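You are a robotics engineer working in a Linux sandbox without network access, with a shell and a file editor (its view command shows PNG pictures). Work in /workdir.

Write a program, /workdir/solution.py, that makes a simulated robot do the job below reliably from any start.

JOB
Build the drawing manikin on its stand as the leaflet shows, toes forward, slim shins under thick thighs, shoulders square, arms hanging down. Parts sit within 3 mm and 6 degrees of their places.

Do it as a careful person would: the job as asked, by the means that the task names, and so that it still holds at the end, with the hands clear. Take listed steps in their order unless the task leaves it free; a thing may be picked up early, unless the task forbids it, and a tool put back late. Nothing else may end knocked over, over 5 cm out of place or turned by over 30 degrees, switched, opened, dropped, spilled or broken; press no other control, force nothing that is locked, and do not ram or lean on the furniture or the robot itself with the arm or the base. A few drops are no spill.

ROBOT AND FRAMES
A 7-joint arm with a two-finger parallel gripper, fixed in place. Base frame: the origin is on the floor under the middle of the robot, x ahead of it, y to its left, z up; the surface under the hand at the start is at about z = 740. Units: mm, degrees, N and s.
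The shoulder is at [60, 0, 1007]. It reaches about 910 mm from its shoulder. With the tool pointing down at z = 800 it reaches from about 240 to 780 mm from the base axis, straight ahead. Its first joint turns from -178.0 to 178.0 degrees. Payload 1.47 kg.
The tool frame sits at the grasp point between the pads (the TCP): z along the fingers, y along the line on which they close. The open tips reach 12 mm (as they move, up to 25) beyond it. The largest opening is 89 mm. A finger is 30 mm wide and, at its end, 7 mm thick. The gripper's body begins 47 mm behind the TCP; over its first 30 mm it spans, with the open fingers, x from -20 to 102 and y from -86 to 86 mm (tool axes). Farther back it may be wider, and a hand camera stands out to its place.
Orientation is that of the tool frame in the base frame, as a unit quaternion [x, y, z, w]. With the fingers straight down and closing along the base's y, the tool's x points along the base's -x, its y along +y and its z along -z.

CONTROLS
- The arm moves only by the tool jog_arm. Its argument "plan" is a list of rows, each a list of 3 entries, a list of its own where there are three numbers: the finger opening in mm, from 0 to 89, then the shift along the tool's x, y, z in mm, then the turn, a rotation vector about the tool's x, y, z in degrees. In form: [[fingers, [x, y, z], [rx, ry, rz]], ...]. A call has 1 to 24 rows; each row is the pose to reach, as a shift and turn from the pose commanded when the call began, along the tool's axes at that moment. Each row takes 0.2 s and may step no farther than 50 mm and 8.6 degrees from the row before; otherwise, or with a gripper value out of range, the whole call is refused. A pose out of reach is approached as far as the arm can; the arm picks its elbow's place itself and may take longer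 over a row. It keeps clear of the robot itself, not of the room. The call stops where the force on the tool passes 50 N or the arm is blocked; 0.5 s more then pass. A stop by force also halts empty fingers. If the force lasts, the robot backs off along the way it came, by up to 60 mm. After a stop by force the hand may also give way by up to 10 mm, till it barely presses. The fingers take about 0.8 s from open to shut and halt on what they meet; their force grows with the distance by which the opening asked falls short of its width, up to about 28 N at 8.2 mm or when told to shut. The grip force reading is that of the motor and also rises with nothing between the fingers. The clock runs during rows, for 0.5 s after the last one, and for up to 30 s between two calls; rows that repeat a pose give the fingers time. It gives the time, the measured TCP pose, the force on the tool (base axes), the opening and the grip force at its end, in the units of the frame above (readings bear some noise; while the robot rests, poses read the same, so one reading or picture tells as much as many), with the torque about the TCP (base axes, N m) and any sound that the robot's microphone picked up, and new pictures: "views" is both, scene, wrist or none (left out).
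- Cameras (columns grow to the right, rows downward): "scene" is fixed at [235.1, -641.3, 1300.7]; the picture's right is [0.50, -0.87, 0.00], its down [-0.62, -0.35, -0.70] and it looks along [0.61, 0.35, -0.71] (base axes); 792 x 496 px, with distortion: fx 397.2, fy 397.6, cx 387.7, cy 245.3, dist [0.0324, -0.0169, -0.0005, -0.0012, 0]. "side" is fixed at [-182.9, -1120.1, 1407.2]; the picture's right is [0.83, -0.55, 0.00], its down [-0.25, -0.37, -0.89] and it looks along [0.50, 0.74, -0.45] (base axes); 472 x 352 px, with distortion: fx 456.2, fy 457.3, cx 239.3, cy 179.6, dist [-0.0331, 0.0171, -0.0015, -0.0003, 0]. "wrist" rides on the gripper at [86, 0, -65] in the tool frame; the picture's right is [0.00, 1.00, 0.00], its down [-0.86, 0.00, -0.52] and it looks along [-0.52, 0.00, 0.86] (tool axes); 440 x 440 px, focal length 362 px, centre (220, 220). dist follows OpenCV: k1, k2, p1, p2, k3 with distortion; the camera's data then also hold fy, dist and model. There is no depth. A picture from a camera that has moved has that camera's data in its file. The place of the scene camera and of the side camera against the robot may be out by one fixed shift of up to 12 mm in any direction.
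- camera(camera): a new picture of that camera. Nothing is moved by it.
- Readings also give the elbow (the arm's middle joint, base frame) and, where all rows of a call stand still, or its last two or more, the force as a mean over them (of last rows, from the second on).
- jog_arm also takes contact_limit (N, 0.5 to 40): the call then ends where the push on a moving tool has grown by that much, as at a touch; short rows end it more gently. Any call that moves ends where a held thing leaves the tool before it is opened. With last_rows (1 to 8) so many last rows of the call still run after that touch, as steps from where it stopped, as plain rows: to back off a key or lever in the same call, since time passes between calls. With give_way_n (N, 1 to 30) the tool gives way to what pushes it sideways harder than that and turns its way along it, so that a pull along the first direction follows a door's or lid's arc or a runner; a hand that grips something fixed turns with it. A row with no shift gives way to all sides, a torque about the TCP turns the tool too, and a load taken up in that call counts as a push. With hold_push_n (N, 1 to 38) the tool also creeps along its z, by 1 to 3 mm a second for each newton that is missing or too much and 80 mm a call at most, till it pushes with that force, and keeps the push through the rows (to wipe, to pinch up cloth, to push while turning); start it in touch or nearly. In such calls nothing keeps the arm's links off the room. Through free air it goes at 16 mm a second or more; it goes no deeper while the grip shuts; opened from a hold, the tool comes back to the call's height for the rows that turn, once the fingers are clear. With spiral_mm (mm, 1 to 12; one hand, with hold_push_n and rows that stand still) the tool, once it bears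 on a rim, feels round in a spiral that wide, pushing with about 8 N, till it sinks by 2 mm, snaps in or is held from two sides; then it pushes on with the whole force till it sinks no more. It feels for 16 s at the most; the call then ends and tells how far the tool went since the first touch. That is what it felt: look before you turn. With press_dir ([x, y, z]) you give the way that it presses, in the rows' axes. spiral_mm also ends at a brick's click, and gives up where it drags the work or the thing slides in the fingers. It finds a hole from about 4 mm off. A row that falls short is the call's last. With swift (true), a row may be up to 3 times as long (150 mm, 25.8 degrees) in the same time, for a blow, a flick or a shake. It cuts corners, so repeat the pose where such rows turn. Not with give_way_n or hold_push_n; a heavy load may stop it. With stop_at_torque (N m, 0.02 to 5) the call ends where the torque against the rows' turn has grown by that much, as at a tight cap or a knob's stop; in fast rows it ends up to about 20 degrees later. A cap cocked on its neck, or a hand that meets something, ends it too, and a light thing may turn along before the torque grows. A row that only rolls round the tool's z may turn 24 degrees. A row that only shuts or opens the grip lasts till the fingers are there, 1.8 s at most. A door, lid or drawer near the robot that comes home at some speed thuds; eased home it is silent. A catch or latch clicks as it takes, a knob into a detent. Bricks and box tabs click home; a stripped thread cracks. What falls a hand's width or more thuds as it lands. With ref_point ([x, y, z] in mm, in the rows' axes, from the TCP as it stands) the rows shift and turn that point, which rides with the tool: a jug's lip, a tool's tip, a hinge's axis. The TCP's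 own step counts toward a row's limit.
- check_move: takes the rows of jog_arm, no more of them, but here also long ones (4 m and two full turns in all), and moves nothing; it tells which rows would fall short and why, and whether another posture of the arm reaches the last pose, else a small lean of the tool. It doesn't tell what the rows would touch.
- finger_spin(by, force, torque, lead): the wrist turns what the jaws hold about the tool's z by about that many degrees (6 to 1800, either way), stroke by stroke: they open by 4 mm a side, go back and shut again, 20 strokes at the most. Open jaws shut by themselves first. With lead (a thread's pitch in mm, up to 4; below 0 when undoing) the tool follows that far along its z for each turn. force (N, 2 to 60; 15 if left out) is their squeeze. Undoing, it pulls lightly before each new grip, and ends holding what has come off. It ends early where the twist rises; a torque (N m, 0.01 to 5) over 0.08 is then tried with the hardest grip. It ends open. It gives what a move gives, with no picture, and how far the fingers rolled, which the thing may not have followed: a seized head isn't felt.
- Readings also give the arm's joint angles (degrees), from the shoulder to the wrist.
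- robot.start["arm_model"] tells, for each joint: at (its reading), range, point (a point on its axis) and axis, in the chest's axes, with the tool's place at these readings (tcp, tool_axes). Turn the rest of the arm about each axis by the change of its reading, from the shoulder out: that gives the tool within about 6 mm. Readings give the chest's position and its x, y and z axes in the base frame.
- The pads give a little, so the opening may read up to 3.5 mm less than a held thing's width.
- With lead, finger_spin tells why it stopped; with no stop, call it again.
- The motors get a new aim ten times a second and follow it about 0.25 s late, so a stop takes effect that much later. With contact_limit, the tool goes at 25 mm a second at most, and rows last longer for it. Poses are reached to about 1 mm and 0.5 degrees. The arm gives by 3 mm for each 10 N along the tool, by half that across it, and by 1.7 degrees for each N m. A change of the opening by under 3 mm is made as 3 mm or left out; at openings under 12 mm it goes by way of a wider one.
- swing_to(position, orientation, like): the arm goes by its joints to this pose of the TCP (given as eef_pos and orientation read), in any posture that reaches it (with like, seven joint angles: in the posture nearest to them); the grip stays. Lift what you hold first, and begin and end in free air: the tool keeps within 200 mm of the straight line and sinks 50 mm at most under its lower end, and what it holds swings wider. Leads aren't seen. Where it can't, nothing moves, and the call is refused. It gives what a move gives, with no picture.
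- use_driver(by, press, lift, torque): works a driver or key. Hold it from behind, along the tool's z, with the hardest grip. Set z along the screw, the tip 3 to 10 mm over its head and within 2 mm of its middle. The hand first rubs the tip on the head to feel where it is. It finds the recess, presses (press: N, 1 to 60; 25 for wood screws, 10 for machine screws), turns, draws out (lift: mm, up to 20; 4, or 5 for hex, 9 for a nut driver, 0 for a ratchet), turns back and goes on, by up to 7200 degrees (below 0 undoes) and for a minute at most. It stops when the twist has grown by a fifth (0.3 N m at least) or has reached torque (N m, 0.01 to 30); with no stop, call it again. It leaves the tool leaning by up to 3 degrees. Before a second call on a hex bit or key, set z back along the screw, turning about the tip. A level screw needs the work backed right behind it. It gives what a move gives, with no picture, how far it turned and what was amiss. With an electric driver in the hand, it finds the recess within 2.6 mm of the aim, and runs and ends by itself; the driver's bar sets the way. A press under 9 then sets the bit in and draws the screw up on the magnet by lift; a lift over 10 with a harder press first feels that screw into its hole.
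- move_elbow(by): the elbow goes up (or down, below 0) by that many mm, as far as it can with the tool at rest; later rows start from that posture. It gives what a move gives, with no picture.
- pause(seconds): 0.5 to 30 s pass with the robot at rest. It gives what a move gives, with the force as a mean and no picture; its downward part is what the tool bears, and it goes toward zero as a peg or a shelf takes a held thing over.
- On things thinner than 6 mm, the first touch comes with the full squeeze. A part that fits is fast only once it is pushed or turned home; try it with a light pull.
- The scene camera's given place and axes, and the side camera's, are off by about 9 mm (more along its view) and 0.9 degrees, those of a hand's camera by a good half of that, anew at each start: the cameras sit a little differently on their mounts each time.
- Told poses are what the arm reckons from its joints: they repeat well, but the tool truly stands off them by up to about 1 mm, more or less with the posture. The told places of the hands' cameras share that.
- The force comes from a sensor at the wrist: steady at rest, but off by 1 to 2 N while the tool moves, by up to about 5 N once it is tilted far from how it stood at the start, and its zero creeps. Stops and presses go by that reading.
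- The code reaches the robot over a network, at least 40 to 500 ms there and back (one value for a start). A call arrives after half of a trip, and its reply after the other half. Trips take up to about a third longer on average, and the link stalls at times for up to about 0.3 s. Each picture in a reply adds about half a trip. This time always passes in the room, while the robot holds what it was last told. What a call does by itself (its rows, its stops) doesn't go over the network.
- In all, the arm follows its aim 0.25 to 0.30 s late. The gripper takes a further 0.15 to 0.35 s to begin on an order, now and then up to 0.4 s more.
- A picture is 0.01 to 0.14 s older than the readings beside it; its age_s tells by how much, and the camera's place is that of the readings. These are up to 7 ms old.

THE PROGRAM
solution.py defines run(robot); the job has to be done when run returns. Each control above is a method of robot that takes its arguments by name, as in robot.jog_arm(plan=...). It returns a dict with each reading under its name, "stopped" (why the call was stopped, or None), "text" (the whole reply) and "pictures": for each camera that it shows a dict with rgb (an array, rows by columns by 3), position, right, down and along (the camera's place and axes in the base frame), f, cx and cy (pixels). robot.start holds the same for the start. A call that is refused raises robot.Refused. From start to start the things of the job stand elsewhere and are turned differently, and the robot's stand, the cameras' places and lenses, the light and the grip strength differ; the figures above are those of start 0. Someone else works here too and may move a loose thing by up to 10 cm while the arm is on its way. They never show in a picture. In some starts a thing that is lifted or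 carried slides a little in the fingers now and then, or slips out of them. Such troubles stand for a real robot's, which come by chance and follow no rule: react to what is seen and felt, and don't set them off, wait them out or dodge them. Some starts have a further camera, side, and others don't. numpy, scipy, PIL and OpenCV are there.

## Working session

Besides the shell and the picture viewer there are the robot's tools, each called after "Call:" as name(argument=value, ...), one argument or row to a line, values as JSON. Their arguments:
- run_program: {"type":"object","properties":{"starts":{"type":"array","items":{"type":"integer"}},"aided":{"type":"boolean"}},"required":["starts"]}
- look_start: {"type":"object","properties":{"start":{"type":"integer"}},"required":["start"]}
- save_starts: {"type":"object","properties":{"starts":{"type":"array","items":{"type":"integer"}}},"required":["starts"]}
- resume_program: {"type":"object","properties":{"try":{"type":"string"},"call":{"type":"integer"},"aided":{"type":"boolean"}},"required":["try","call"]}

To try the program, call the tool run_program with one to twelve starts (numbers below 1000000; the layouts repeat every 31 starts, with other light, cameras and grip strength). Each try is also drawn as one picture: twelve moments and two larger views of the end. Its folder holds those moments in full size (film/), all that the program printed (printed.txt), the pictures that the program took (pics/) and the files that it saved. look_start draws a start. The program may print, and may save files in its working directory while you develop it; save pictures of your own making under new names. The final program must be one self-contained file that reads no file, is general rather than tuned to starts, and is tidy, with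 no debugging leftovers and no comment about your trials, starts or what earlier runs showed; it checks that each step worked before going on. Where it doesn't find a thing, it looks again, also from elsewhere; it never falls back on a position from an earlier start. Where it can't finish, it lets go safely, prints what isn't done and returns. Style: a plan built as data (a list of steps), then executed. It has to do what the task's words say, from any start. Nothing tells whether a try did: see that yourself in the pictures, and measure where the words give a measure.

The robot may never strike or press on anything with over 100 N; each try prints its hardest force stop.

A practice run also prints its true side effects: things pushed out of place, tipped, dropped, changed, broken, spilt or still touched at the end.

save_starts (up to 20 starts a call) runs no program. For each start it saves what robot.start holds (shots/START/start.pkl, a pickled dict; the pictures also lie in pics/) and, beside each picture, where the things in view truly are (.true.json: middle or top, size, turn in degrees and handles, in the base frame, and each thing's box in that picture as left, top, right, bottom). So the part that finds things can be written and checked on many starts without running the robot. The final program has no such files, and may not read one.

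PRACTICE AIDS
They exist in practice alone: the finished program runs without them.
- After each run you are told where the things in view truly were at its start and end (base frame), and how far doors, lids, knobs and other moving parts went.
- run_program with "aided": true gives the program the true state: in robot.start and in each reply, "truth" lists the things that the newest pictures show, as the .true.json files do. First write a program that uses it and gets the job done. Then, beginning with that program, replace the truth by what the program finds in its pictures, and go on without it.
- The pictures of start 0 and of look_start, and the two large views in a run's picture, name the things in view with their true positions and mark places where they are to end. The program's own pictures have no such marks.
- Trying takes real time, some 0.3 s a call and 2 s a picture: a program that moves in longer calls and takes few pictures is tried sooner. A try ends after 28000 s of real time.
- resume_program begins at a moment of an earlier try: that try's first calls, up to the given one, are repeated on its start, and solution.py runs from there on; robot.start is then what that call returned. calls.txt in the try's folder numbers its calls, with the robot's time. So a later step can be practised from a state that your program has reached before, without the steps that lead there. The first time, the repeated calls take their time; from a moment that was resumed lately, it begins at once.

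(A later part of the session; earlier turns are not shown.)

```bash
cd /workdir/dev; wc -l src/*; cat src/1_shapes.py
```

```text
  296 src/1_shapes.py
  317 src/2_motion.py
  409 src/3_eye.py
  219 src/4_grasps.py
  249 src/5_scout.py
  377 src/6_builder.py
 1867 total
"""Builds the drawing manikin on its stand.

Every part is found by fitting its outline to pictures of the wrist camera, on the
board and again in the fingers. PLAN lists the leaflet's steps; run() executes them.
Units are mm, degrees and N; a pose is a 4 x 4 matrix.
"""
from collections import Counter, namedtuple
from functools import cache
from itertools import permutations, product

import cv2
import numpy as np
from numpy.linalg import inv, norm
from scipy.ndimage import gaussian_filter1d
from scipy.sparse.csgraph import dijkstra
from scipy.spatial import ConvexHull, KDTree
from scipy.spatial.distance import cdist
from scipy.spatial.transform import Rotation

# ------------------------------------------------------------------------------- plan

# A place is x, y, z and a turn in the figure's frame: x along the stand's pins, toes
# towards -y, z up from the board. "on" names the pins' owners, "depth" is the pins' length.
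Step = namedtuple("Step", "name action part place on depth", defaults=(None, None, (), 0))

PLAN = [
    Step("free hand", "free_hand"),
    Step("overview", "take_stock"),
    Step("stand", "set_stand"),
    Step("left foot", "stack", "foot", (20, 0, 20, 0), ["stand"], 30),
    Step("right foot", "stack", "foot", (-20, 0, 20, 0), ["stand"], 30),
    Step("left shin", "stack", "shin", (20, 0, 36, 0), ["stand"], 14),
    Step("right shin", "stack", "shin", (-20, 0, 36, 0), ["stand"], 14),
    Step("left thigh", "stack", "thigh", (20, 0, 106, 0), ["left shin"], 14),
    Step("right thigh", "stack", "thigh", (-20, 0, 106, 0), ["right shin"], 14),
    Step("hips", "stack", "hips", (0, 0, 184, 0), ["left thigh", "right thigh"], 14),
    Step("waist ball", "stack", "waist ball", (0, 0, 218, 0), ["hips"], 34),
    Step("chest", "stack", "chest", (0, 0, 238, 0), ["hips"], 14),
    Step("head", "stack", "head", (0, 0, 300, 0), ["chest"], 14),
    Step("left arm", "hang", "arm", (40.7, 0, 158.3, 0), ["chest"], 17),
    Step("right arm", "hang", "arm", (-40.7, 0, 158.3, 180), ["chest"], 17),
    Step("last look", "inspect"),
]
TRIES = 6

TABLE_Z = 740.0
BOARD_SIZE = np.array([880.0, 320.0])
BOARD_THICKNESS = 9.0
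STAND_TOP = 20.0
WALL = 630.0    # a wall stands at least this far left of the board's middle
MAST = np.array([-105.0, 175.0, TABLE_Z])   # the foot of the post on the robot's pedestal
CLEAR = 100.0   # no loose part is taller; the hand travels above this height


class Trouble(Exception):
    """A step did not work out; it may be tried again."""


# --------------------------------------------------------------------------- geometry

X, Y, Z = np.eye(3)
RANDOM = np.random.default_rng(0)


def unit(v):
    return v / norm(v, axis=-1, keepdims=True)


def shift(*offset):
    offset = np.asarray(offset[0] if len(offset) == 1 else offset, float)
    pose = np.tile(np.eye(4), offset.shape[:-1] + (1, 1))
    pose[..., :3, 3] = offset
    return pose


def turn(vector):
    vector = np.asarray(vector, float)
    pose = np.tile(np.eye(4), vector.shape[:-1] + (1, 1))
    pose[..., :3, :3] = Rotation.from_rotvec(vector, degrees=True).as_matrix()
    return pose


def motion(change):
    return shift(change[:3]) @ turn(change[3:])


def turn_vector(pose):
    return Rotation.from_matrix(pose[..., :3, :3]).as_rotvec(degrees=True)


def turn_between(a, b):
    """The shortest turn that takes direction a to direction b."""
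    axis = np.cross(a, b)
    if norm(axis) < 1e-9:
        return turn(X * (0 if a @ b > 0 else 180))
    return turn(unit(axis) * np.degrees(np.arctan2(norm(axis), a @ b)))


def angle(a, b):
    return np.degrees(np.arccos(np.clip((unit(a) * unit(b)).sum(-1), -1, 1)))


def heading(v):
    return np.degrees(np.arctan2(v[..., 1], v[..., 0]))


def wrap(degrees, period=360):
    return (degrees + period / 2) % period - period / 2


def origin(pose):
    return pose[..., :3, 3]


def axis(pose, index):
    return pose[..., :3, index]


def carry(pose, points):
    if np.ndim(points) == 1:
        return pose[..., :3, :3] @ points + origin(pose)
    return points @ np.swapaxes(pose[..., :3, :3], -1, -2) + pose[..., None, :3, 3]


def about(frame, change):
    """A change given in the axes of a frame, as a change in the base frame."""
    return frame @ change @ inv(frame)


def level(pose):
    """The pose turned upright about its origin."""
    return about(shift(origin(pose)), turn_between(axis(pose, 2), Z)) @ pose


def placed(step):
    """The pose that the step's part is to have in the figure's frame."""
    return shift(step.place[:3]) @ turn(Z * step.place[3])


def plane(frame, half_size, spacing):
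    """A grid of points in the frame's x-y plane."""
    x, y = (np.arange(-half, half + 1, spacing) for half in half_size)
    return carry(frame, np.stack(np.meshgrid(x, y, 0, indexing="ij"), -1)[:, :, 0])


def thinned(points, spacing):
    return points[np.unique(np.round(points / spacing), axis=0, return_index=True)[1]]


# ------------------------------------------------------------------------------ parts

WOOD, WALNUT, STEEL, HOLE = range(4)
CIRCLE = np.array([(np.cos(a), np.sin(a), 0) for a in np.arange(32) * np.pi / 16])

# A grip: the point to hold, the closing directions (degrees from the part's x), the
# width there, how far the finger tips should pass the point, a cost, how far the fingers
# may be pitched about their closing line, and how far aside from the point they may be.
Grip = namedtuple("Grip", "point directions width bite cost pitches asides",
                  defaults=(0, range(-105, 106, 15), (0, 9, -9)))
ALL_ROUND = tuple(range(0, 360, 15))


def lathe(profile, depth=1.0, material=WOOD, place=np.eye(4)):
    """Convex slices of a turned body; the profile lists heights and radii."""
    rings = [carry(place, CIRCLE * (r, r * depth, 0) + z * Z) for z, r in profile]
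    return [(np.vstack(pair), material) for pair in zip(rings, rings[1:])]


def pin(root, tip, place=np.eye(4)):
    return lathe([(root, 2.95), (tip - 1.8, 2.95), (tip, 1.85)], 1, STEEL, place)


def skin(points):
    """Points spread over the surface of a convex piece."""
    triangles = points[ConvexHull(points).simplices]
    areas = norm(np.cross(*(triangles[:, 1:] - triangles[:, :1]).transpose(1, 0, 2)), axis=1)
    chosen = RANDOM.choice(triangles, int(areas.sum() / 12), p=areas / areas.sum())
    return (chosen * RANDOM.dirichlet((1, 1, 1), len(chosen))[..., None]).sum(1)


def hole(centre, outward):
    return [(carry(shift(centre) @ turn_between(Z, outward), CIRCLE * 3.05), outward)]


class Shape:
    """A part as convex pieces in its own frame, z up from its foot.

    rests: roughly the directions that can point up while it lies or stands on a flat top.
    turns: the turns about its z that leave it the same.
    tipped: more directions that may point up as it is let go, to bring it nearer to the first.
    """

    def __init__(self, name, pieces, grips, rests, turns=ALL_ROUND, holes=(), tipped=()):
        self.name, self.pieces, self.grips, self.holes = name, pieces, grips, holes
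        self.turns, self.round, self.tipped = turns, turns == ALL_ROUND, np.array(tipped)
        self.points = np.vstack([points for points, _ in pieces])
        solids = [points for points, material in pieces if material in (WOOD, WALNUT)]
        volumes = [ConvexHull(points).volume for points in solids]
        self.volume = sum(volumes)
        self.centre = np.average([p.mean(0) for p in solids], axis=0, weights=volumes)
        self.cloud = thinned(np.vstack([self.points] + [skin(points) for points, _ in pieces]), 4)
        self.box = np.array([[self.points.min(0), self.points.max(0)]])
        spread = RANDOM.uniform(*self.box[0], (1500, 3))
        faces = [ConvexHull(points).equations for points in solids]
        inside = np.any([(spread @ f[:, :3].T + f[:, 3]).max(1) < 0 for f in faces], axis=0)
        self.core = spread[inside][:120]
        self.tips = [points[32:].mean(0) for points, material in pieces if material == STEEL][1::2]
        faces = -ConvexHull(self.points).equations[:, :3]
        self.rests = [faces[np.argmax(faces @ rest)] for rest in rests]

    def askew(self, up):
        """From 0 to 2, how far a rest is from the usual one; an arm may lie on either side."""
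        return 1 - max(np.dot(self.rests[:2 if self is SHAPES["arm"] else 1], up))

    def resting(self, up, yaw, x, y, floor):
        """The pose in which the part rests with its centre over x, y."""
        pose = turn(Z * yaw) @ turn_between(up, Z)
        centre = pose[:3, :3] @ self.centre
        return shift(x - centre[0], y - centre[1], floor - (self.points @ up).min()) @ pose


FOOT = np.array([(6.5, 11.4, 0), (9.3, 4.7, 0), (10.1, -23.5, 0), (5.4, -35.2, 0),
                 (6.6, 11.9, 11.6), (9.1, 7.2, 13.8), (9.4, -10.2, 12.6), (10.5, -23.7, 8.3),
                 (4.9, -35, 4.2), (6.3, 8.1, 16), (6.8, 5.8, 16), (7.7, -7.5, 16)])
SHOULDER = np.array([31.4, 0, 47.0])    # the hole in the chest
ARM_PIN = np.array([-27.0, 0, 126.55])  # the tip of an arm's pin
ELBOW = np.array([0, 0, 73.0])          # where the fingers fit between arm and waist

SHAPES = {shape.name: shape for shape in [
    Shape("stand",
          lathe([(0, 52.6), (3.4, 57.7), (12.2, 58.1), (20, 52.2)], material=WALNUT)
          + pin(20, 50, shift(20, 0, 0)) + pin(20, 50, shift(-20, 0, 0)),
          [Grip((0, 0, 38), (0, 180), 46, 13)], [Z], turns=(0, 180)),
    Shape("foot", [(np.vstack([FOOT, FOOT * (-1, 1, 1)]), WOOD)],
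          [Grip((0, 9, 6), (0, 180), 19.7, 3, pitches=range(-30, 31, 15), asides=[0]),
           Grip((0, 0, 6), (0, 180), 20.4, 3, cost=35, asides=[0]),
           Grip((0, -10, 7), (0, 180), 21, 4, cost=60, pitches=range(-180, 180, 15)),
           Grip((0, -11.5, 3), (90, 270), 47, 4, cost=70)],
          [Z, X, -X, -Y, (0, 0.4, -1)], turns=(0,),
          holes=hole((0, 0, 16), Z) + hole((0, 0, 0), -Z),
          tipped=[(0.6, 0, 0.8), (-0.6, 0, 0.8), (0, 0.8, 0.6), (0, -0.6, 0.8)]),
    Shape("shin",
          lathe([(0, 6.85), (3.4, 7.95), (44.6, 10.95), (49.3, 10.45), (57.3, 7.85), (62.8, 9.7),
                 (66.9, 9.1), (70, 6.9)]) + pin(70, 84),
          [Grip((0, 0, 46), ALL_ROUND, 22, 10)], [Z, (1, 0, 0.07)]),
    Shape("thigh",
          lathe([(0, 8.85), (3.55, 10), (49.9, 14.2), (54.1, 13.65), (61.9, 10.1), (68.7, 12.4),
                 (74.2, 11.6), (78, 8.9)]) + pin(78, 92),
          [Grip((0, 0, 51), ALL_ROUND, 28.5, 10)], [Z, (1, 0, 0.09)]),
    Shape("hips",
          lathe([(0, 30.6), (2.3, 33.8), (4, 35.1), (19.4, 32.7), (34, 23.4)], 0.586) + pin(34, 68),
          [Grip((0, 0, 9), (90, 270), 40, 6), Grip((0, 0, 19), (90, 270), 39, 5, cost=30),
           Grip((0, 0, 8), (0, 180), 69, 5, cost=40)],
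          [Z, (0, 1, -0.1)], turns=(0, 180)),
    Shape("waist ball", lathe([(0, 10.7), (4.9, 15.35), (14.6, 15.5), (20, 11.2)]),
          [Grip((0, 0, 10), ALL_ROUND, 31, 7)], [Z, X],
          holes=hole((0, 0, 20), Z) + hole((0, 0, 0), -Z)),
    Shape("chest",
          lathe([(0, 19.6), (2.4, 22.5), (10, 25.3), (35.6, 31.6), (40.7, 31.8), (53.7, 31.45),
                 (62, 20.4)], 0.648) + pin(62, 76),
          [Grip((0, 0, 44), (90, 270), 40.5, 16), Grip((0, 0, 44), (0, 180), 63, 12, cost=40)],
          [Z, (0, 1, 0.16)], turns=(0, 180),
          holes=hole(SHOULDER, X) + hole(SHOULDER * (-1, 1, 1), -X)),
    Shape("head",
          lathe([(0, 8), (9.8, 7.6), (15.9, 11.9), (31.6, 15.85), (36.7, 15.9), (44.9, 13.85),
                 (47.6, 12.1), (53, 5.3)]),
          [Grip((0, 0, 34), ALL_ROUND, 32, 10)], [Z, (1, 0, 0.25)]),
    Shape("arm",
          lathe([(0, 2.2), (6, 6.75), (15.4, 7.25), (24, 5.2), (55.1, 8.35), (59.3, 8.15),
                 (67.8, 6.2), (72.9, 7.5), (78.2, 6.6), (107.5, 9.45), (117.8, 7.65),
                 (125.1, 10.2), (128, 10.2), (132.9, 8.65), (136.5, 3.1)])
          + pin(9.5, -ARM_PIN[0], shift(0, 0, ARM_PIN[2]) @ turn(-90 * Y)),
          [Grip(ELBOW, (0, 180, 15, 165), 16.5, 5, pitches=range(60, 121, 15), asides=[0])]
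          + [Grip((0, 0, z), range(150, 391, 15), width, 5, 40, range(45, 136, 15))
             for z, width in ((45, 16.5), (73, 16.5), (100, 18.7))],
          [(0, 1, 0.03), (0, -1, 0.03)], turns=(0,), tipped=[(-0.5, 0.866, 0.03), (-0.5, -0.866, 0.03)]),
]}


class Thing:
    """A part and its pose; home is its pose in the figure's frame once it is mounted."""

    def __init__(self, shape, pose):
        self.shape, self.pose, self.home = shape, pose, None
        self.match = self.marks = self.support = self.missed = 0

    def point(self, local):
        return carry(self.pose, local)

    def centre(self):
        return self.point(self.shape.centre)

    def up(self):
        """The direction in the part's own frame that points up."""
        return self.pose[2, :3]
```

```bash
cd /workdir/dev; cat src/2_motion.py
```

```text
# ----------------------------------------------------------------------------- motion

DOWN = turn(180 * Y)    # the fingers straight down
OPEN = 88.0


def finger_tip(opening):
    """How far the finger tips reach beyond the TCP."""
    return np.sqrt(55 ** 2 - (opening / 2 - 9) ** 2) - 30


def gripper_boxes(opening):
    """Low and high corners of the gripper's parts on the tool's +y side, fingers first."""
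    half, tip = opening / 2, finger_tip(opening)
    return np.array([
        [(-15, half, tip - 42), (15, half + 7, tip)],
        [(-9, half + 7, tip - 45), (9, half + 13, tip - 9)],
        [(-10, half + 2, tip - 60), (10, half + 27, tip - 35)],
        [(-12, half / 2 + 8, -95), (12, 54 + 0.77 * half, tip - 49)],
        [(-22, 0, -75), (22, 47, -45)],
        [(-58, 0, -128), (-30, 25, -72)],
        [(35, 0, -133), (93, 11, -72)],
        [(65, 0, -98), (107, 19, -49)],
        [(-42, 0, -160), (42, 56, -72)]])


def corners(boxes):
    return np.vstack([list(product(*box.T)) for box in boxes])


def folded(points):
    """Points in the tool's frame, mirrored to its +y side."""
    return np.where([0, 1, 0], np.abs(points), points)


def box_distance(points, boxes):
    """The least distance between any of the points and any of the boxes."""
    points, (low, high) = points.T.copy()[:, None], boxes.transpose(1, 2, 0)[..., None]
    beyond = np.maximum(low - points, points - high)
    return (norm(np.maximum(beyond, 0), axis=0) + np.minimum(beyond.max(0), 0)).min(initial=99)


class Reach:
    """The arm's kinematics. Its postures keep the elbow upright, the third joint at 0."""

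    FREE = [0, 1, 3, 4, 5]
    WRISTS = [(0, 70), (80, 80), (-80, 80), (0, -50)]

    def __init__(self, start):
        model = start["arm_model"]
        chest, tool = shift(start["chest position"]), shift(model["tcp"])
        chest[:3, :3] = np.transpose(start["chest axes"])
        tool[:3, :3] = Rotation.from_matrix(np.transpose(model["tool_axes"])).as_matrix()
        self.at, self.limits = np.array(model["at"]), np.array(model["range"]) + (7, -7)
        self.points = carry(chest, np.array(model["point"]))
        self.axes = unit(np.array(model["axis"])) @ chest[:3, :3].T
        self.tool, self.shoulder = chest @ tool, self.points[0]

    def forward(self, joints):
        """The tool's poses, and the joints' points and axes, for rows of joint angles."""
        link, points, axes = np.eye(4), [], []
        for point, direction, change in zip(self.points, self.axes, (joints - self.at).T):
            link = link @ shift(point) @ turn(np.outer(change, direction)) @ shift(-point)
            points.append(carry(link, point))
            axes.append(link[:, :3, :3] @ direction)
        return link @ self.tool, np.stack(points, 1), np.stack(axes, 1)

    def near(self, poses, seeds):
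        """The joint angles for the poses nearest to the seeds; NaN where there are none."""
        joints = np.nan_to_num(np.broadcast_to(seeds, (len(poses), 7)), nan=30.0)
        for _ in range(25):
            tool, points, axes = self.forward(joints)
            tcp, along = origin(tool), axis(tool, 2)
            miss = np.hstack([(origin(poses) - tcp) / 300, axis(poses, 2) - along])
            if np.abs(miss).max(initial=0) < 1e-4:
                break
            rates = np.concatenate([np.cross(axes, tcp[:, None] - points) / 300,
                                    np.cross(axes, along[:, None])], 2)[:, self.FREE]
            square = rates @ rates.transpose(0, 2, 1) + 1e-4 * np.eye(5)
            step = np.linalg.solve(square, rates @ miss[..., None])[..., 0]
            step /= np.maximum(1, np.abs(step).max(1, keepdims=True) / 0.4)
            joints[:, self.FREE] += np.degrees(step)
            joints = np.clip(joints, *self.limits.T)
        joints[:, 6] = wrap(joints[:, 6] + turn_vector(inv(tool) @ poses)[:, 2])
        good = ((np.abs(miss).max(1) < 1e-3) & (np.abs(joints[:, 6]) < self.limits[6, 1])
                & (norm(points[:, 5] - self.shoulder, axis=1) < 635))
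        return np.where(good[:, None] & np.isfinite(seeds), joints, np.nan)

    def solve(self, poses):
        joints = np.full((len(poses), 7), np.nan)
        wrists = origin(poses) - 200 * axis(poses, 2) - self.shoulder
        for roll, pitch in self.WRISTS:
            left = np.isnan(joints[:, 0]) & (norm(wrists, axis=1) < 750)
            if left.any():
                seeds = np.tile([0.0, 0, 0, 120, roll, pitch, 0], (left.sum(), 1))
                seeds[:, 0] = heading(wrists[left])
                joints[left] = self.near(poses[left], seeds)
        return joints

    def follow(self, poses, joints):
        """Like near, for a short straight move: no joint may have to jump."""
        result = self.near(poses, joints)
        return np.where((np.abs(result - joints).max(1) < 45)[:, None], result, np.nan)

    def strain(self, joints):
        """A cost for a joint near its limit, a straight elbow, a straight or flipped wrist."""
        margins = np.hstack([joints - self.limits[:, 0], self.limits[:, 1] - joints,
                             np.abs(joints[:, 3:4]) - 25, np.abs(joints[:, 5:6]) - 5])
        return np.maximum(15 - margins, 0).sum(1) + 20 * (joints[:, 5] < 0)


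class Room:
    """What is known of the surroundings, and how much space a pose leaves."""

    def __init__(self, reach):
        self.reach, self.things, self.studs = reach, [], np.empty((0, 3))
        self.board = self.leaflet = self.fixed = self.stand = None
        self.robot = np.vstack([CIRCLE * 75 + reach.shoulder + z * Z for z in range(-270, 80, 20)]
                               + [CIRCLE[::2] * 35 + MAST + z * Z for z in range(0, 800, 25)])

    def set_board(self, board):
        """The board's y points away from the robot; the leaflet leans behind it."""
        along, up = np.mgrid[-270:271:15, 0:271:15].reshape(2, -1)
        behind = np.maximum(208 - 0.17 * np.abs(along), 180) + 0.36 * up
        self.leaflet = carry(board, np.column_stack([along, behind, up - BOARD_THICKNESS]))
        wall = plane(board @ shift(-WALL, -100, 350) @ turn(90 * Y), (350, 450), 25).reshape(-1, 3)
        self.board, self.fixed = board, np.vstack([self.leaflet, wall, self.robot])

    def beyond_board(self, points):
        return (np.abs(carry(inv(self.board), points)[..., :2]) - BOARD_SIZE / 2).max(-1)

    def floor(self, points):
        """The height of the table, the board or the stand under the points."""
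        height = origin(self.board)[2] - BOARD_THICKNESS * (self.beyond_board(points) > 2)
        if self.stand is None:
            return height
        return height + STAND_TOP * (norm((points - origin(self.stand.pose))[..., :2], axis=-1) < 53)

    def settle(self, thing):
        """Gives a part that was let go the pose in which it comes to rest."""
        lowest = min(carry(thing.pose, thing.shape.points), key=lambda point: point[2])
        righting = turn_between(axis(thing.pose, 2), Z) if thing.up()[2] > 0.5 else np.eye(4)
        thing.pose = shift(*lowest[:2], self.floor(thing.centre())) @ righting @ shift(-lowest) @ thing.pose

    def obstacles(self, but=()):
        clouds = [carry(thing.pose, thing.shape.cloud) for thing in self.things if thing not in but]
        return np.vstack([self.fixed, self.studs] + clouds)

    def gripper_space(self, poses, opening, obstacles, load=None):
        """The gap between the obstacles and the gripper with its load (thing, pose in it)."""
        boxes, space = gripper_boxes(opening), np.empty(len(poses))
        for i, distances in enumerate(cdist(carry(poses, -60 * Z), obstacles)):
            local = carry(inv(poses[i]), obstacles[distances < (210 if load else 160)])
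            space[i] = box_distance(folded(local), boxes)
            if load:
                space[i] = min(space[i], box_distance(carry(inv(load[1]), local), load[0].shape.box))
        return space

    def floor_space(self, poses, opening, load=None):
        points = corners(gripper_boxes(opening))
        points = [points, points * (1, -1, 1)]
        if load:
            points.append(carry(load[1], load[0].shape.cloud[::4]))
        points = carry(poses, np.vstack(points))
        return (points[..., 2] - self.floor(points)).min(1)

    def arm_space(self, joints, obstacles):
        """The gap around the wrist and the forearm, taken as a chain of balls.

        The upper arm and the elbow's bulge come near nothing but the mast.
        """
        tool, points, axes = self.reach.forward(joints)
        elbow, wrist, flange = points[:, 3], points[:, 5], origin(tool) - 175 * axis(tool, 2)
        hub = flange - 75 * axis(tool, 2)
        balls = [(flange, 48), ((flange + hub) / 2, 52), (hub, 58), (wrist, 65)]
        balls += [(wrist + (elbow - wrist) * t, 65) for t in (0.2, 0.4, 0.6, 0.8, 1)]
        centres, radii = np.stack([c for c, _ in balls], 1), np.array([r for _, r in balls])
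        gaps = KDTree(obstacles).query(centres)[0]
        gaps = (np.minimum(gaps, centres[..., 2] - origin(self.board)[2]) - radii).min(1)
        upper = [*np.linspace(points[:, 1], elbow, 7), elbow - 40 * axes[:, 3]]
        return np.minimum(gaps, norm((upper - MAST)[..., :2], axis=2).min(0) - 100)

    def space(self, joints, opening, obstacles, load=None):
        """The least gap in each posture; far below zero where there is no posture."""
        space, known = np.full(len(joints), -99.0), np.isfinite(joints[:, 0])
        if known.any():
            poses = self.reach.forward(joints[known])[0]
            space[known] = np.min([self.gripper_space(poses, opening, obstacles, load),
                                   self.floor_space(poses, opening, load),
                                   self.arm_space(joints[known], obstacles)], axis=0)
        return space

    def route(self, start, goal, opening, load=None):
        """Postures from start to goal that free straight moves of the joints connect."""
        obstacles = thinned(self.obstacles(but=load[:1] if load else ()), 8)
        ends = np.array([start, goal])
        end_poses = self.reach.forward(ends)[0]
        end_space = self.space(ends, opening, obstacles, load)
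        lowest = min(CLEAR, *self.floor_space(end_poses, opening, load)) - 15

        def free(joints):
            poses = self.reach.forward(joints)[0]
            away = norm(origin(poses)[:, None] - origin(end_poses), axis=2)
            needed = np.minimum(25, (end_space - 2 + 0.15 * away).min(1))
            return ((self.space(joints, opening, obstacles, load) > needed)
                    & (self.floor_space(poses, opening, load) > lowest))

        def clear(a, b):
            return free(np.linspace(a, b, 3 + int(np.abs(b - a) @ (.7, .7, .5, .6, .3, .4, .15))))

        if clear(start, goal).all():
            return [start, goal]
        nodes = [self.reach.near(shift(lift * Z - back * axis(end_poses, 2)) @ end_poses, ends)
                 for lift in (0, 60, 140, 240) for back in (0, 60, 140) if lift or back]
        nodes.append(start + (goal - start) * RANDOM.uniform(0, 1, (160, 1))
                     + RANDOM.normal((0, -15, 0, 0, 0, 0, 0), (20, 20, 0, 25, 10, 25, 0), (160, 7)))
        nodes = np.clip(np.vstack(nodes), *self.reach.limits.T)
        nodes = nodes[np.isfinite(nodes[:, 0])]
        nodes = np.vstack([ends, nodes[free(nodes)]])
        lengths = 15 + norm((nodes[:, None] - nodes) * (1, 1, 1, 1, .5, .7, .2), axis=2)
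        lengths[0, 1], checked = np.inf, set()
        for _ in range(400):
            before, path = dijkstra(lengths, indices=0, return_predecessors=True)[1], [1]
            if before[1] < 0:
                break
            while path[0]:
                path.insert(0, before[path[0]])
            for a, b in zip(path, path[1:]):
                if (a, b) not in checked and not clear(nodes[a], nodes[b]).all():
                    lengths[a, b] = np.inf
                    lengths[[a, b]] += 8
                    break
                checked.add((a, b))
            else:
                return list(nodes[path])
        raise Trouble("there is no free way for the arm")


class Hand:
    """The robot's moves. aim is the pose last commanded, pose the one measured.

    load is the part in the fingers with its pose in the tool's frame; gripped is that
    pose as it was when the fingers closed.
    """

    def __init__(self, robot, room):
        self.robot, self.room, self.load, self.gripped = robot, room, None, None
        self.aim = self.pose = self.joints = self.width = None
        self._read(robot.start)
        self.opening = min(self.width, OPEN)

    def _read(self, reply):
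        """Takes in the readings; tells whether the move fell short of the aim."""
        before, self.width = self.width, reply["gripper_width"]
        self.joints, self.pose = np.array(reply["joint angles"]), shift(reply["eef_pos"])
        self.pose[:3, :3] = Rotation.from_quat(reply["orientation"]).as_matrix()
        short = self.aim is None or reply["stopped"] or norm(origin(self.aim - self.pose)) > 4
        if short:
            self.aim = self.pose
        if self.load:
            self.load[0].pose = self.pose @ self.load[1]
            if self.width < before - 5:
                raise Trouble(f"the {self.load[0].shape.name} slipped in the fingers")
        return bool(short)

    def glide(self, goal, step=30.0, touch=None):
        """Moves straight to the goal; tells whether a touch or a stop ended the move."""
        options = {"contact_limit": touch} if touch else {}
        while True:
            change = inv(self.aim) @ goal
            change = np.concatenate([origin(change), turn_vector(change)])
            count = int(max(norm(change[:3]) / step, norm(change[3:]) / 6)) + 1
            rows = np.outer(np.arange(1, min(count, 24) + 1) / count, change)
            plan = [[float(self.opening), row[:3].tolist(), row[3:].tolist()] for row in rows]
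            reply = self.robot.jog_arm(plan=plan, **options)
            self.aim = self.aim @ motion(rows[-1])
            short = self._read(reply)
            if short or count <= 24:
                return short

    def move(self, goal, step=30.0, touch=None):
        if self.glide(goal, step, touch):
            raise Trouble("the hand was stopped on its way")

    def grip(self, opening):
        self.opening = opening
        self.glide(self.aim)

    def rest(self):
        self._read(self.robot.pause(seconds=0.5))

    def travel(self, joints):
        """Goes through free air to a posture."""
        route = self.room.route(self.joints, joints, self.width, self.load)
        for a, b in zip(route, route[1:]):
            count = int(np.max(np.abs(b - a) / (55, 35, 35, 35, 55, 45, 170))) + 1
            for posture in np.linspace(a, b, count + 1)[1:]:
                self.swing(posture)

    def swing(self, joints, splits=2):
        """Goes straight to a posture; in halves, or at last by rows, if the robot refuses."""
        goal = self.room.reach.forward(joints[None])[0][0]
        orientation = Rotation.from_matrix(goal[:3, :3]).as_quat()
        try:
            reply = self.robot.swing_to(position=origin(goal).tolist(),
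                                        orientation=orientation.tolist(), like=joints.tolist())
        except self.robot.Refused:
            note("refused", self.joints, joints)  #D
            if not splits:
                return self.move(goal)
            self.swing((self.joints + joints) / 2, splits - 1)
            return self.swing(joints, splits - 1)
        self.aim = goal
        if self._read(reply):
            raise Trouble("the arm was stopped on its way")
```

```bash
cd /workdir/dev; cat src/3_eye.py
```

```text
# ----------------------------------------------------------------------------- vision

# Things that move together in a fit, and how far (mm, degrees) they may be off along and
# about the axes of the frame.
Guess = namedtuple("Guess", "things frame spread")
Outline = namedtuple("Outline", "places pixels normals materials")

WIDE, NEAR, FINE = (16, 12, 8, 5, 3, 2, 2), (8, 5, 3, 2, 2), (3, 2, 2)  # edge searches, px
STANDING = (8, 8, 1e-3, 1e-3, 1e-3, 3)      # the spread of the stand on the board


def chroma(rgb):
    """Red and blue against green, on a log scale that light and shade leave alone."""
    logs = np.log(np.maximum(rgb, 0) + 4)
    return logs[..., ::2] - logs[..., 1:2]


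def sample(image, pixels, outside=0.0, method=cv2.INTER_LINEAR):
    if not pixels.size:
        return np.zeros(pixels.shape[:-1] + image.shape[2:])
    return cv2.remap(image, pixels.astype(np.float32), None, method, borderValue=(outside,) * 3)


def grown(mask, pixels):
    size = (2 * pixels + 1,) * 2
    return cv2.dilate(mask.astype(np.uint8), cv2.getStructuringElement(cv2.MORPH_ELLIPSE, size)) > 0


class View:
    """A picture and its camera. blocked marks the pixels that the hand covers."""

    def __init__(self, picture):
        self.rgb = picture["rgb"].astype(np.float32)
        self.told = shift(picture["position"])
        axes = np.transpose([picture["right"], picture["down"], picture["along"]])
        self.told[:3, :3] = Rotation.from_matrix(axes).as_matrix()
        self.camera, self.focal = self.told, picture["f"]
        self.middle = np.array([picture["cx"], picture["cy"]]) - 0.5
        self.bend = picture.get("dist", (0, 0))[:2]
        self.chroma = chroma(cv2.blur(self.rgb, (3, 3)))
        self.blocked = np.zeros(self.rgb.shape[:2], bool)

    def project(self, points):
        local = carry(inv(self.camera), points)
        flat = local[..., :2] / np.maximum(local[..., 2:], 5)
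        square = np.minimum((flat ** 2).sum(-1, keepdims=True), 2)
        return flat * (1 + self.bend[0] * square + self.bend[1] * square ** 2) * self.focal + self.middle

    def read(self, mask, points):
        """The mask's values at the points; NaN where they are out of sight."""
        values = np.where(self.blocked, np.nan, mask).astype(np.float32)
        return sample(values, self.project(points), np.nan, cv2.INTER_NEAREST)

    def paint(self, pieces):
        mask = np.zeros(self.blocked.shape, np.uint8)
        for points in pieces:
            points = points[carry(inv(self.camera), points)[:, 2] > 5]
            if len(points):
                hull = cv2.convexHull(np.int32(self.project(points) * 16))
                cv2.fillConvexPoly(mask, hull, 1, shift=4)
        return mask

    def silhouette(self, thing, materials=(WOOD, STEEL)):
        if not self.shows(thing.centre(), -250):
            return np.zeros(self.blocked.shape, np.uint8)
        return self.paint(carry(thing.pose, points)
                          for points, material in thing.shape.pieces if material in materials)

    def shows(self, point, margin=0):
        return (np.abs(self.project(point) - self.middle) < self.middle - margin).all()

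    def outline(self, thing, covered):
        """Points along the thing's outline, but for those near the covered pixels."""
        eye = carry(inv(thing.pose), origin(self.camera))
        holes = [(points, HOLE) for points, outward in thing.shape.holes
                 if unit(eye - points[0]) @ outward > 0.25]
        parts, fences = [], []
        for points, material in thing.shape.pieces + holes:
            in_front = material == HOLE or (
                material == STEEL and (points[32] - points[0]) @ (eye - points[0]) > 0)
            points = carry(thing.pose, points)
            if carry(inv(self.camera), points)[:, 2].min() < 20:
                continue
            pixels = self.project(points)
            ring = cv2.convexHull(pixels.astype(np.float32), returnPoints=False)[:, 0]
            ring = np.append(ring, ring[0])
            sides = np.diff(pixels[ring], axis=0)
            normals = unit(sides[:, ::-1] * (1, -1) + 1e-9)
            ends = np.append(0, np.cumsum(norm(sides, axis=1)))
            steps = np.interp(np.arange(0.3, ends[-1], 3), ends, np.arange(len(ends)))
            side, share = steps.astype(int), steps[:, None] % 1
            places = points[ring[side]] * (1 - share) + points[ring[side + 1]] * share
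            labels = np.tile([material, len(parts), in_front], (len(side), 1))
            parts.append(np.hstack([places, normals[side], labels]))
            fences.append((normals, (normals * pixels[ring[:-1]]).sum(1), material))
        table = np.vstack(parts + [np.empty((0, 8))])
        pixels = self.project(table[:, :3])
        keep = sample(np.float32(covered | self.blocked), pixels[None], 1)[0] == 0
        keep &= (np.abs(pixels - self.middle) < self.middle - 6).all(1)
        for number, (normals, limits, material) in enumerate(fences):
            asked = keep & (table[:, 6] != number) & ((table[:, 7] == 0) | (table[:, 5] == material))
            gaps = [((pixels[asked] + out * table[asked, 3:5]) @ normals.T - limits).max(1)
                    for out in (0.02, 2.5)]
            keep[asked] = np.min(gaps, axis=0) > np.where(table[asked, 5] < material, 2, 0)
        return Outline(table[keep, :3], pixels[keep], table[keep, 3:5], table[keep, 5])

    def across(self, outline, offsets):
        """The colours at these distances outside the outline."""
        pixels = outline.pixels[:, None] + outline.normals[:, None] * np.array(offsets)[:, None]
        return sample(self.rgb, pixels, method=cv2.INTER_CUBIC)

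    def rates(self, outline, frame):
        """How far the outline moves outwards for each mm and degree that the frame moves."""
        local = carry(inv(self.camera), outline.places)
        inward = -(outline.normals * local[:, :2]).sum(1) / local[:, 2]
        push = np.column_stack([outline.normals, inward]) * self.focal / local[:, 2:]
        push = push @ self.camera[:3, :3].T
        twist = np.radians(np.cross(outline.places - origin(frame), push))
        return np.hstack([push @ frame[:3, :3], twist @ frame[:3, :3]])


class Eye:
    """Finds things in the wrist camera's pictures and refines their poses."""

    def __init__(self, hand, start):
        self.hand, self.room = hand, hand.room
        self.told_mount = inv(hand.pose) @ View(start["pictures"]["wrist"]).told
        self.error = np.eye(4)      # how the camera truly sits against its told place
        self.white, self.vividness = np.zeros(2), 1.0

    def mount(self):
        return self.told_mount @ self.error

    def view(self, picture):
        """A view from the hand as it stands, whose readings are truer than the picture's."""
        view = View(picture)
        view.told, view.width = self.hand.pose @ self.told_mount, self.hand.width
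        self.adjust(view)
        return view

    def adjust(self, view):
        """Puts the view's camera where it truly sits, and masks the fingers."""
        view.camera, tool = view.told @ self.error, view.told @ inv(self.told_mount)
        fingers = [corners([box]) * (1.15, side, 1)
                   for box in gripper_boxes(view.width)[:3] for side in (1, -1)]
        view.blocked = grown(view.paint(carry(tool, finger) for finger in fingers), 5)

    # Colours

    def learn_colours(self, views):
        """Takes the table as white and the board's green as the measure of vividness."""
        points = plane(self.room.board, BOARD_SIZE / 2 + 70, 10)
        beyond = self.room.beyond_board(points)
        seen = np.array([[view.read(view.chroma[..., i], points) for i in (0, 1)] for view in views])
        self.white = np.nanmedian(seen[:, :, beyond > 35], axis=(0, 2))
        green = np.nanmedian(seen[:, :, beyond < -30], axis=(0, 2)) - self.white
        self.vividness = np.clip(-green[0] / 0.23, 0.6, 1.6)

    def likeness(self, colours, material):
        """From 0 to 1, how much the colours (as chroma) are those of the material.

        Wood that mirrors the gripper loses its yellow, and counts half.
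        """
        red, blue = np.moveaxis((colours - self.white) / self.vividness, -1, 0)
        if material == WOOD:
            return (np.clip((red + 0.05) / 0.13, 0, 1) * np.clip((0.01 - blue) / 0.32, 0.5, 1)
                    * np.clip((0.18 - blue - 1.3 * red) / 0.14, 0, 1))
        if material == STEEL:
            return np.clip((red + 0.2) / 0.12, 0, 1) * np.clip((0.14 - red) / 0.1, 0, 1)
        return np.clip((red + 0.15) / 0.3, 0, 1)

    def mask(self, view, material):
        alike = self.likeness(view.chroma, material) > {WOOD: 0.68, WALNUT: 0.9, STEEL: 0.5}[material]
        if material == WOOD:
            return alike
        return alike & ~grown(self.mask(view, WOOD), 4 if material == STEEL else 1)

    # Fitting outlines

    def _edges(self, view, outline, reach):
        """How far outside the outline the picture's edge lies; NaN where there is none.

        An edge is the sharpest change of colour that has the material just inside it.
        """
        offsets = np.arange(-reach - 7, reach + 3.1, 0.5)
        colours, rows = view.across(outline, offsets), np.arange(len(outline.pixels))
        tints = np.dstack([chroma(colours), 0.4 * np.log(np.maximum(colours.sum(2), 0) + 30)])
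        kinds = outline.materials[:, None]
        inside = np.select([kinds == WOOD, kinds == WALNUT],
                           [self.likeness(tints[..., :2], kind) for kind in (WOOD, WALNUT)], -3 * tints[..., 2])
        drop = np.max([inside[:, start:start - 20] for start in (0, 3, 6, 9)], axis=0) - inside[:, 19:-1]
        drop = np.where(kinds == STEEL, reach <= 5, drop)
        sharpness = norm(gaussian_filter1d(tints, 1.5, axis=1, order=1), axis=2)[:, 14:-6]
        best = (sharpness * np.clip(drop, 0, 0.5) * np.exp(-0.5 * (offsets[14:-6] / reach) ** 2)).argmax(1)
        found = (drop[rows, best] > 0.35) & (sharpness[rows, best] > 0.018)
        window = colours[rows[:, None], best[:, None] + np.arange(8, 21)]
        inner, outer = window[:, 1:3].mean(1), window[:, -3:-1].mean(1)
        step, shade = inner - outer, unit(outer + 1)
        weight = step - 0.8 * (step * shade).sum(1, keepdims=True) * shade
        share = ((window - outer[:, None]) * weight[:, None]).sum(2)
        share /= (step * weight).sum(1, keepdims=True) + 1e-6
        return np.where(found, offsets[best + 14] - 2.25 + share[:, 2:-2].sum(1) / 2, np.nan)

    def _outlines(self, view, things, others):
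        """The things' outlines where no other wood meets them; others counts that wood."""
        things = [thing for thing in things if view.shows(thing.centre(), -100)]
        masks = [view.silhouette(thing) for thing in things]
        for thing, own in zip(things, masks):
            outline = view.outline(thing, grown(others + sum(masks) > own, 4))
            if len(outline.pixels):
                yield thing, outline

    def _others(self, view, things):
        skipped = list(things) + list(self.hand.load or ())[:1]
        return sum((view.silhouette(thing) for thing in self.room.things if thing not in skipped),
                   np.zeros(view.blocked.shape, np.uint8))

    def fit(self, views, guesses, reaches=NEAR, shake=0.35, calibrate=False):
        """Moves the guessed things so that their outlines meet the edges in the views.

        Each view may be off by shake, and its edges may lie a little inside or outside.
        Sets each thing's match (the share of its outline found), marks (from -1 to 1, how
        well its pins and holes show), missed (how many points were not found) and support
        (the points found less those missed).
        """
        things = list({id(thing): thing for guess in guesses for thing in guess.things}.values())
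        others = [self._others(view, things) for view in views]
        spread = np.hstack([np.array([5, 5, 5, 1, 1, 1]) if calibrate else np.full(6, 1e-4)]
                           + [guess.spread for guess in guesses] + [(shake,) * 3 + (0.3,)] * len(views))
        total, first_view = np.zeros(len(spread)), 6 + 6 * len(guesses)
        for reach in reaches:
            square, pull = np.diag(spread ** -2.0), -total / spread ** 2
            tally = {thing: np.zeros((2, 2)) for thing in things}
            for number, view in enumerate(views):
                own = slice(first_view + 4 * number, first_view + 4 * number + 4)
                view.camera = shift(total[own][:3]) @ view.told @ self.error
                for thing, outline in self._outlines(view, things, others[number]):
                    miss = self._edges(view, outline, reach) - total[own][3]
                    np.add.at(tally[thing], (1 * (outline.materials > WALNUT), 1 * (np.abs(miss) < 1.3)), 1)
                    rates = np.zeros((len(miss), len(spread)))
                    rates[:, :6] = -view.rates(outline, view.camera)
                    rates[:, own] = 1
                    rates[:, own][:, :3] = -view.rates(outline, np.eye(4))[:, :3]
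                    for index, guess in enumerate(guesses, 1):
                        if thing in guess.things:
                            rates[:, 6 * index:6 * index + 6] = view.rates(outline, guess.frame)
                    weights = np.nan_to_num(1 / (1 + (miss / (0.3 * reach)) ** 2))
                    square += rates.T * weights @ rates
                    pull += rates.T * weights @ np.nan_to_num(miss)
            change = np.linalg.solve(square, pull)
            total += change
            self.error = self.error @ motion(change[:6])
            for index, guess in enumerate(guesses, 1):
                for thing in guess.things:
                    thing.pose = about(guess.frame, motion(change[6 * index:][:6])) @ thing.pose
        for view in views:
            view.camera = view.told @ self.error
        for thing, (body, marks) in tally.items():
            thing.match = body[1] / max(body.sum(), 20)
            thing.marks = (marks[1] - marks[0]) / (marks.sum() + 10)
            thing.missed, thing.support = body[0] + marks[0], (body + marks) @ (-1, 1)

    def search(self, views, things, frame, changes):
        """Makes that one of the changes, given in the frame, with which the outlines show most."""
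        poses, others = [thing.pose for thing in things], [self._others(view, things) for view in views]

        def contrast(change):
            total = 0
            for thing, pose in zip(things, poses):
                thing.pose = about(frame, change) @ pose
            for view, wood in zip(views, others):
                for _, outline in self._outlines(view, things, wood):
                    inner, outer = view.across(outline, (-2, 2)).transpose(1, 0, 2)
                    steps = norm(inner - outer, axis=1) / norm(inner + outer + 30, axis=1)
                    total += (np.minimum(steps, 0.25) - 0.06)[outline.materials != WALNUT].sum()
            return total

        contrast(max(changes, key=contrast))

    def filled(self, views, thing):
        """The share of the thing's body that the views show as wood; NaN if they hardly show it."""
        points = carry(thing.pose, thing.shape.core)
        seen = np.array([view.read(self.mask(view, WOOD), points[None]) for view in views])
        return np.nanmean(seen) if np.isfinite(seen).sum() > 30 else np.nan

    def stray_wood(self, view, point, radius):
        """Whether wood that belongs to no known thing shows on the floor round the point."""
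        known = grown(self._others(view, []) + view.paint([self.room.leaflet])
                      + view.silhouette(self.room.stand, [WALNUT]), 9)
        stray = ~grown(~self.mask(view, WOOD) | known, 2)
        return np.nansum(view.read(stray, plane(shift(point), (radius, radius), 3))) > 12

    # Finding things

    def find_board(self, views, centre, half_size, spacing, yaws):
        """The board's pose: where a rectangle of its size covers the most green, if any."""
        votes = 0
        for view in views:
            light = view.rgb.sum(2)
            red, blue = (view.chroma - np.median(view.chroma[light > np.quantile(light, 0.9)], 0)).T
            green = ((red < -0.11) & (blue < 0.03)).T & (light > 60)
            votes += np.nan_to_num(view.read(green * 1.5 - 0.5, plane(centre, half_size, spacing)))
        options = []
        for yaw in yaws:
            points = plane(centre @ turn(Z * yaw), half_size, spacing)
            cells = (carry(inv(centre), points)[..., 1::-1] + half_size[::-1]) / spacing
            size = tuple(int(side // spacing) // 2 * 2 + 1 for side in BOARD_SIZE[::-1])
            cover = cv2.boxFilter(sample(votes, cells), -1, size, borderType=cv2.BORDER_CONSTANT)
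            options.append((cover.max(), yaw, points.reshape(-1, 3)[cover.argmax()]))
        cover, yaw, point = max(options, key=lambda option: option[0])
        if cover < 0.2:
            return None
        board = shift(point) @ turn(Z * (heading(axis(centre, 0)) + yaw))
        return board @ turn(Z * (0 if axis(board, 1) @ point > 0 else 180))

    def _solid(self, views, material, points, share):
        """Which of the points that share of the views show in the material; wood hides walnut."""
        seen = np.array([view.read(np.where(self.mask(view, WOOD) & (material == WALNUT), np.nan,
                                            grown(self.mask(view, material), 1)), points) for view in views])
        count = np.isfinite(seen).sum(0)
        return (count >= 2) & (np.nansum(seen, 0) > share * count)

    def _patches(self, points, solid, known, gap, least):
        """The connected patches of solid points away from known things, the largest first."""
        if known:
            clouds = KDTree(np.vstack([carry(thing.pose, thing.shape.cloud) for thing in known]))
            solid[solid] = clouds.query(points[solid])[0] > gap
        _, labels, sizes, _ = cv2.connectedComponentsWithStats(np.uint8(solid))
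        sizes = sizes[:, cv2.CC_STAT_AREA]
        return [points[labels == n] for n in 1 + np.argsort(-sizes[1:]) if sizes[n] >= least]

    def footprints(self, views, material, known=(), margin=150):
        """The patches just over the floor that the views agree to show in the material."""
        points = plane(self.room.board, BOARD_SIZE / 2 + margin, 2.5)
        points[..., 2] = 10 + (self.room.floor(points) if material == WOOD else points[..., 2])
        share = 0.75 if material == WOOD else 0.55
        solid = np.any([self._solid(views, material, points + up * Z, share) for up in (-3, 4)], 0)
        return self._patches(points, ~grown(~solid, 1), known, 10, 4)

    def find_studs(self, views):
        """The tops of the small steel studs that stand on the board."""
        points = plane(self.room.board, BOARD_SIZE / 2 - 20, 1.5)
        solid = np.all([self._solid(views, STEEL, points + up * Z, 0.55) for up in (5, 9)], 0)
        patches = self._patches(points, solid, self.room.things, 4, 3)
        tops = [patch.mean(0) + CIRCLE[::4] * 3.5 + 11 * Z for patch in patches if len(patch) < 60]
        return np.reshape(tops, (-1, 3))

    def identify(self, views, point, shapes):
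        """The loose part, resting in one of its ways, that looks most like what is at the point."""
        views = [view for view in views if view.shows(point, 10)]
        views = sorted(views, key=lambda view: norm(origin(view.camera) - point))[:6]
        masks = [self.mask(view, WOOD) for view in views]
        options = [list(self._placings(views, masks, point, shape)) for shape in shapes]
        things = []
        for placings in sorted(options, key=lambda placings: -max(p[0] for p in placings))[:5]:
            for _, thing in placings:
                self.fit(views, [self.freedom(thing)])
                things.append(thing)
            if max(map(self.credit, things)) > 0.88:
                break
        thing = max(things, key=self.credit)
        self.fit_loose(views, thing, FINE)
        return thing

    def fit_loose(self, views, thing, reaches=NEAR):
        """Fits a loose thing. An arm may have rolled by any angle, which only its pin shows."""
        self.fit(views, [self.freedom(thing)], reaches)
        if thing.shape.name == "arm":
            self.search(views, [thing], thing.pose, turn(np.outer(np.arange(0, 360, 7.5), Z)))
            self.fit(views, [self.freedom(thing)], FINE)

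    def _placings(self, views, masks, point, shape):
        """For each of the shape's rests, where it is best covered by wood, and a score."""
        nudges = plane(np.eye(4), (6, 6), 3).reshape(-1, 1, 3)
        floor = self.room.floor(point)
        for up in shape.rests:
            yaws = (0,) if shape.round and up[2] > 0.9 else range(0, 360, 9)
            poses = np.array([shape.resting(up, yaw, *point[:2], floor) for yaw in yaws])
            cores = carry(poses, shape.core)
            low = np.abs(cores[0, :, 2] - floor - 8) < 7
            moves = (point - cores[:, low].mean(1))[:, None, None] * (1, 1, 0) + nudges
            points = (cores[:, None] + moves).reshape(-1, len(shape.core), 3)
            seen = np.array([view.read(mask, points) for view, mask in zip(views, masks)])
            shares = np.nansum(seen, (0, 2)) / np.maximum(np.isfinite(seen).sum((0, 2)), 1)
            shares = shares.reshape(moves.shape[:2])
            best = shares.max(1).argmax()
            for yaw in {best, (best + len(yaws) // 2) % len(yaws)}:
                pose = shift(moves[yaw, shares[yaw].argmax(), 0]) @ poses[yaw]
                yield shape.volume ** 0.5 * (5 * shares[yaw].max() - 4), Thing(shape, pose)

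    def credit(self, thing):
        """A loose thing's match, less if it floats or lies in an unusual way."""
        points = carry(thing.pose, thing.shape.points)
        gap = (points[:, 2] - self.room.floor(points)).min()
        unusual = thing.shape.askew(thing.up()) > 0.2
        return thing.match + 0.1 * thing.marks - 0.03 * max(abs(gap) - 2, 0) - 0.12 * unusual

    def freedom(self, thing):
        """How a loose thing may be off: on the board's edge it may lean as well."""
        if thing is self.room.stand:
            return Guess([thing], thing.pose, STANDING)
        points = carry(thing.pose, thing.shape.points)
        beyond = self.room.beyond_board(points[points[:, 2] < points[:, 2].min() + 12])
        lean = 0.1 if thing.up()[2] > 0.999 else 2
        if beyond.max() > -4 and beyond.min() < 4:
            return Guess([thing], shift(thing.centre()), (8, 8, 4, 10, 10, 20))
        return Guess([thing], shift(thing.centre()), (8, 8, lean / 4, lean, lean, 20))
```

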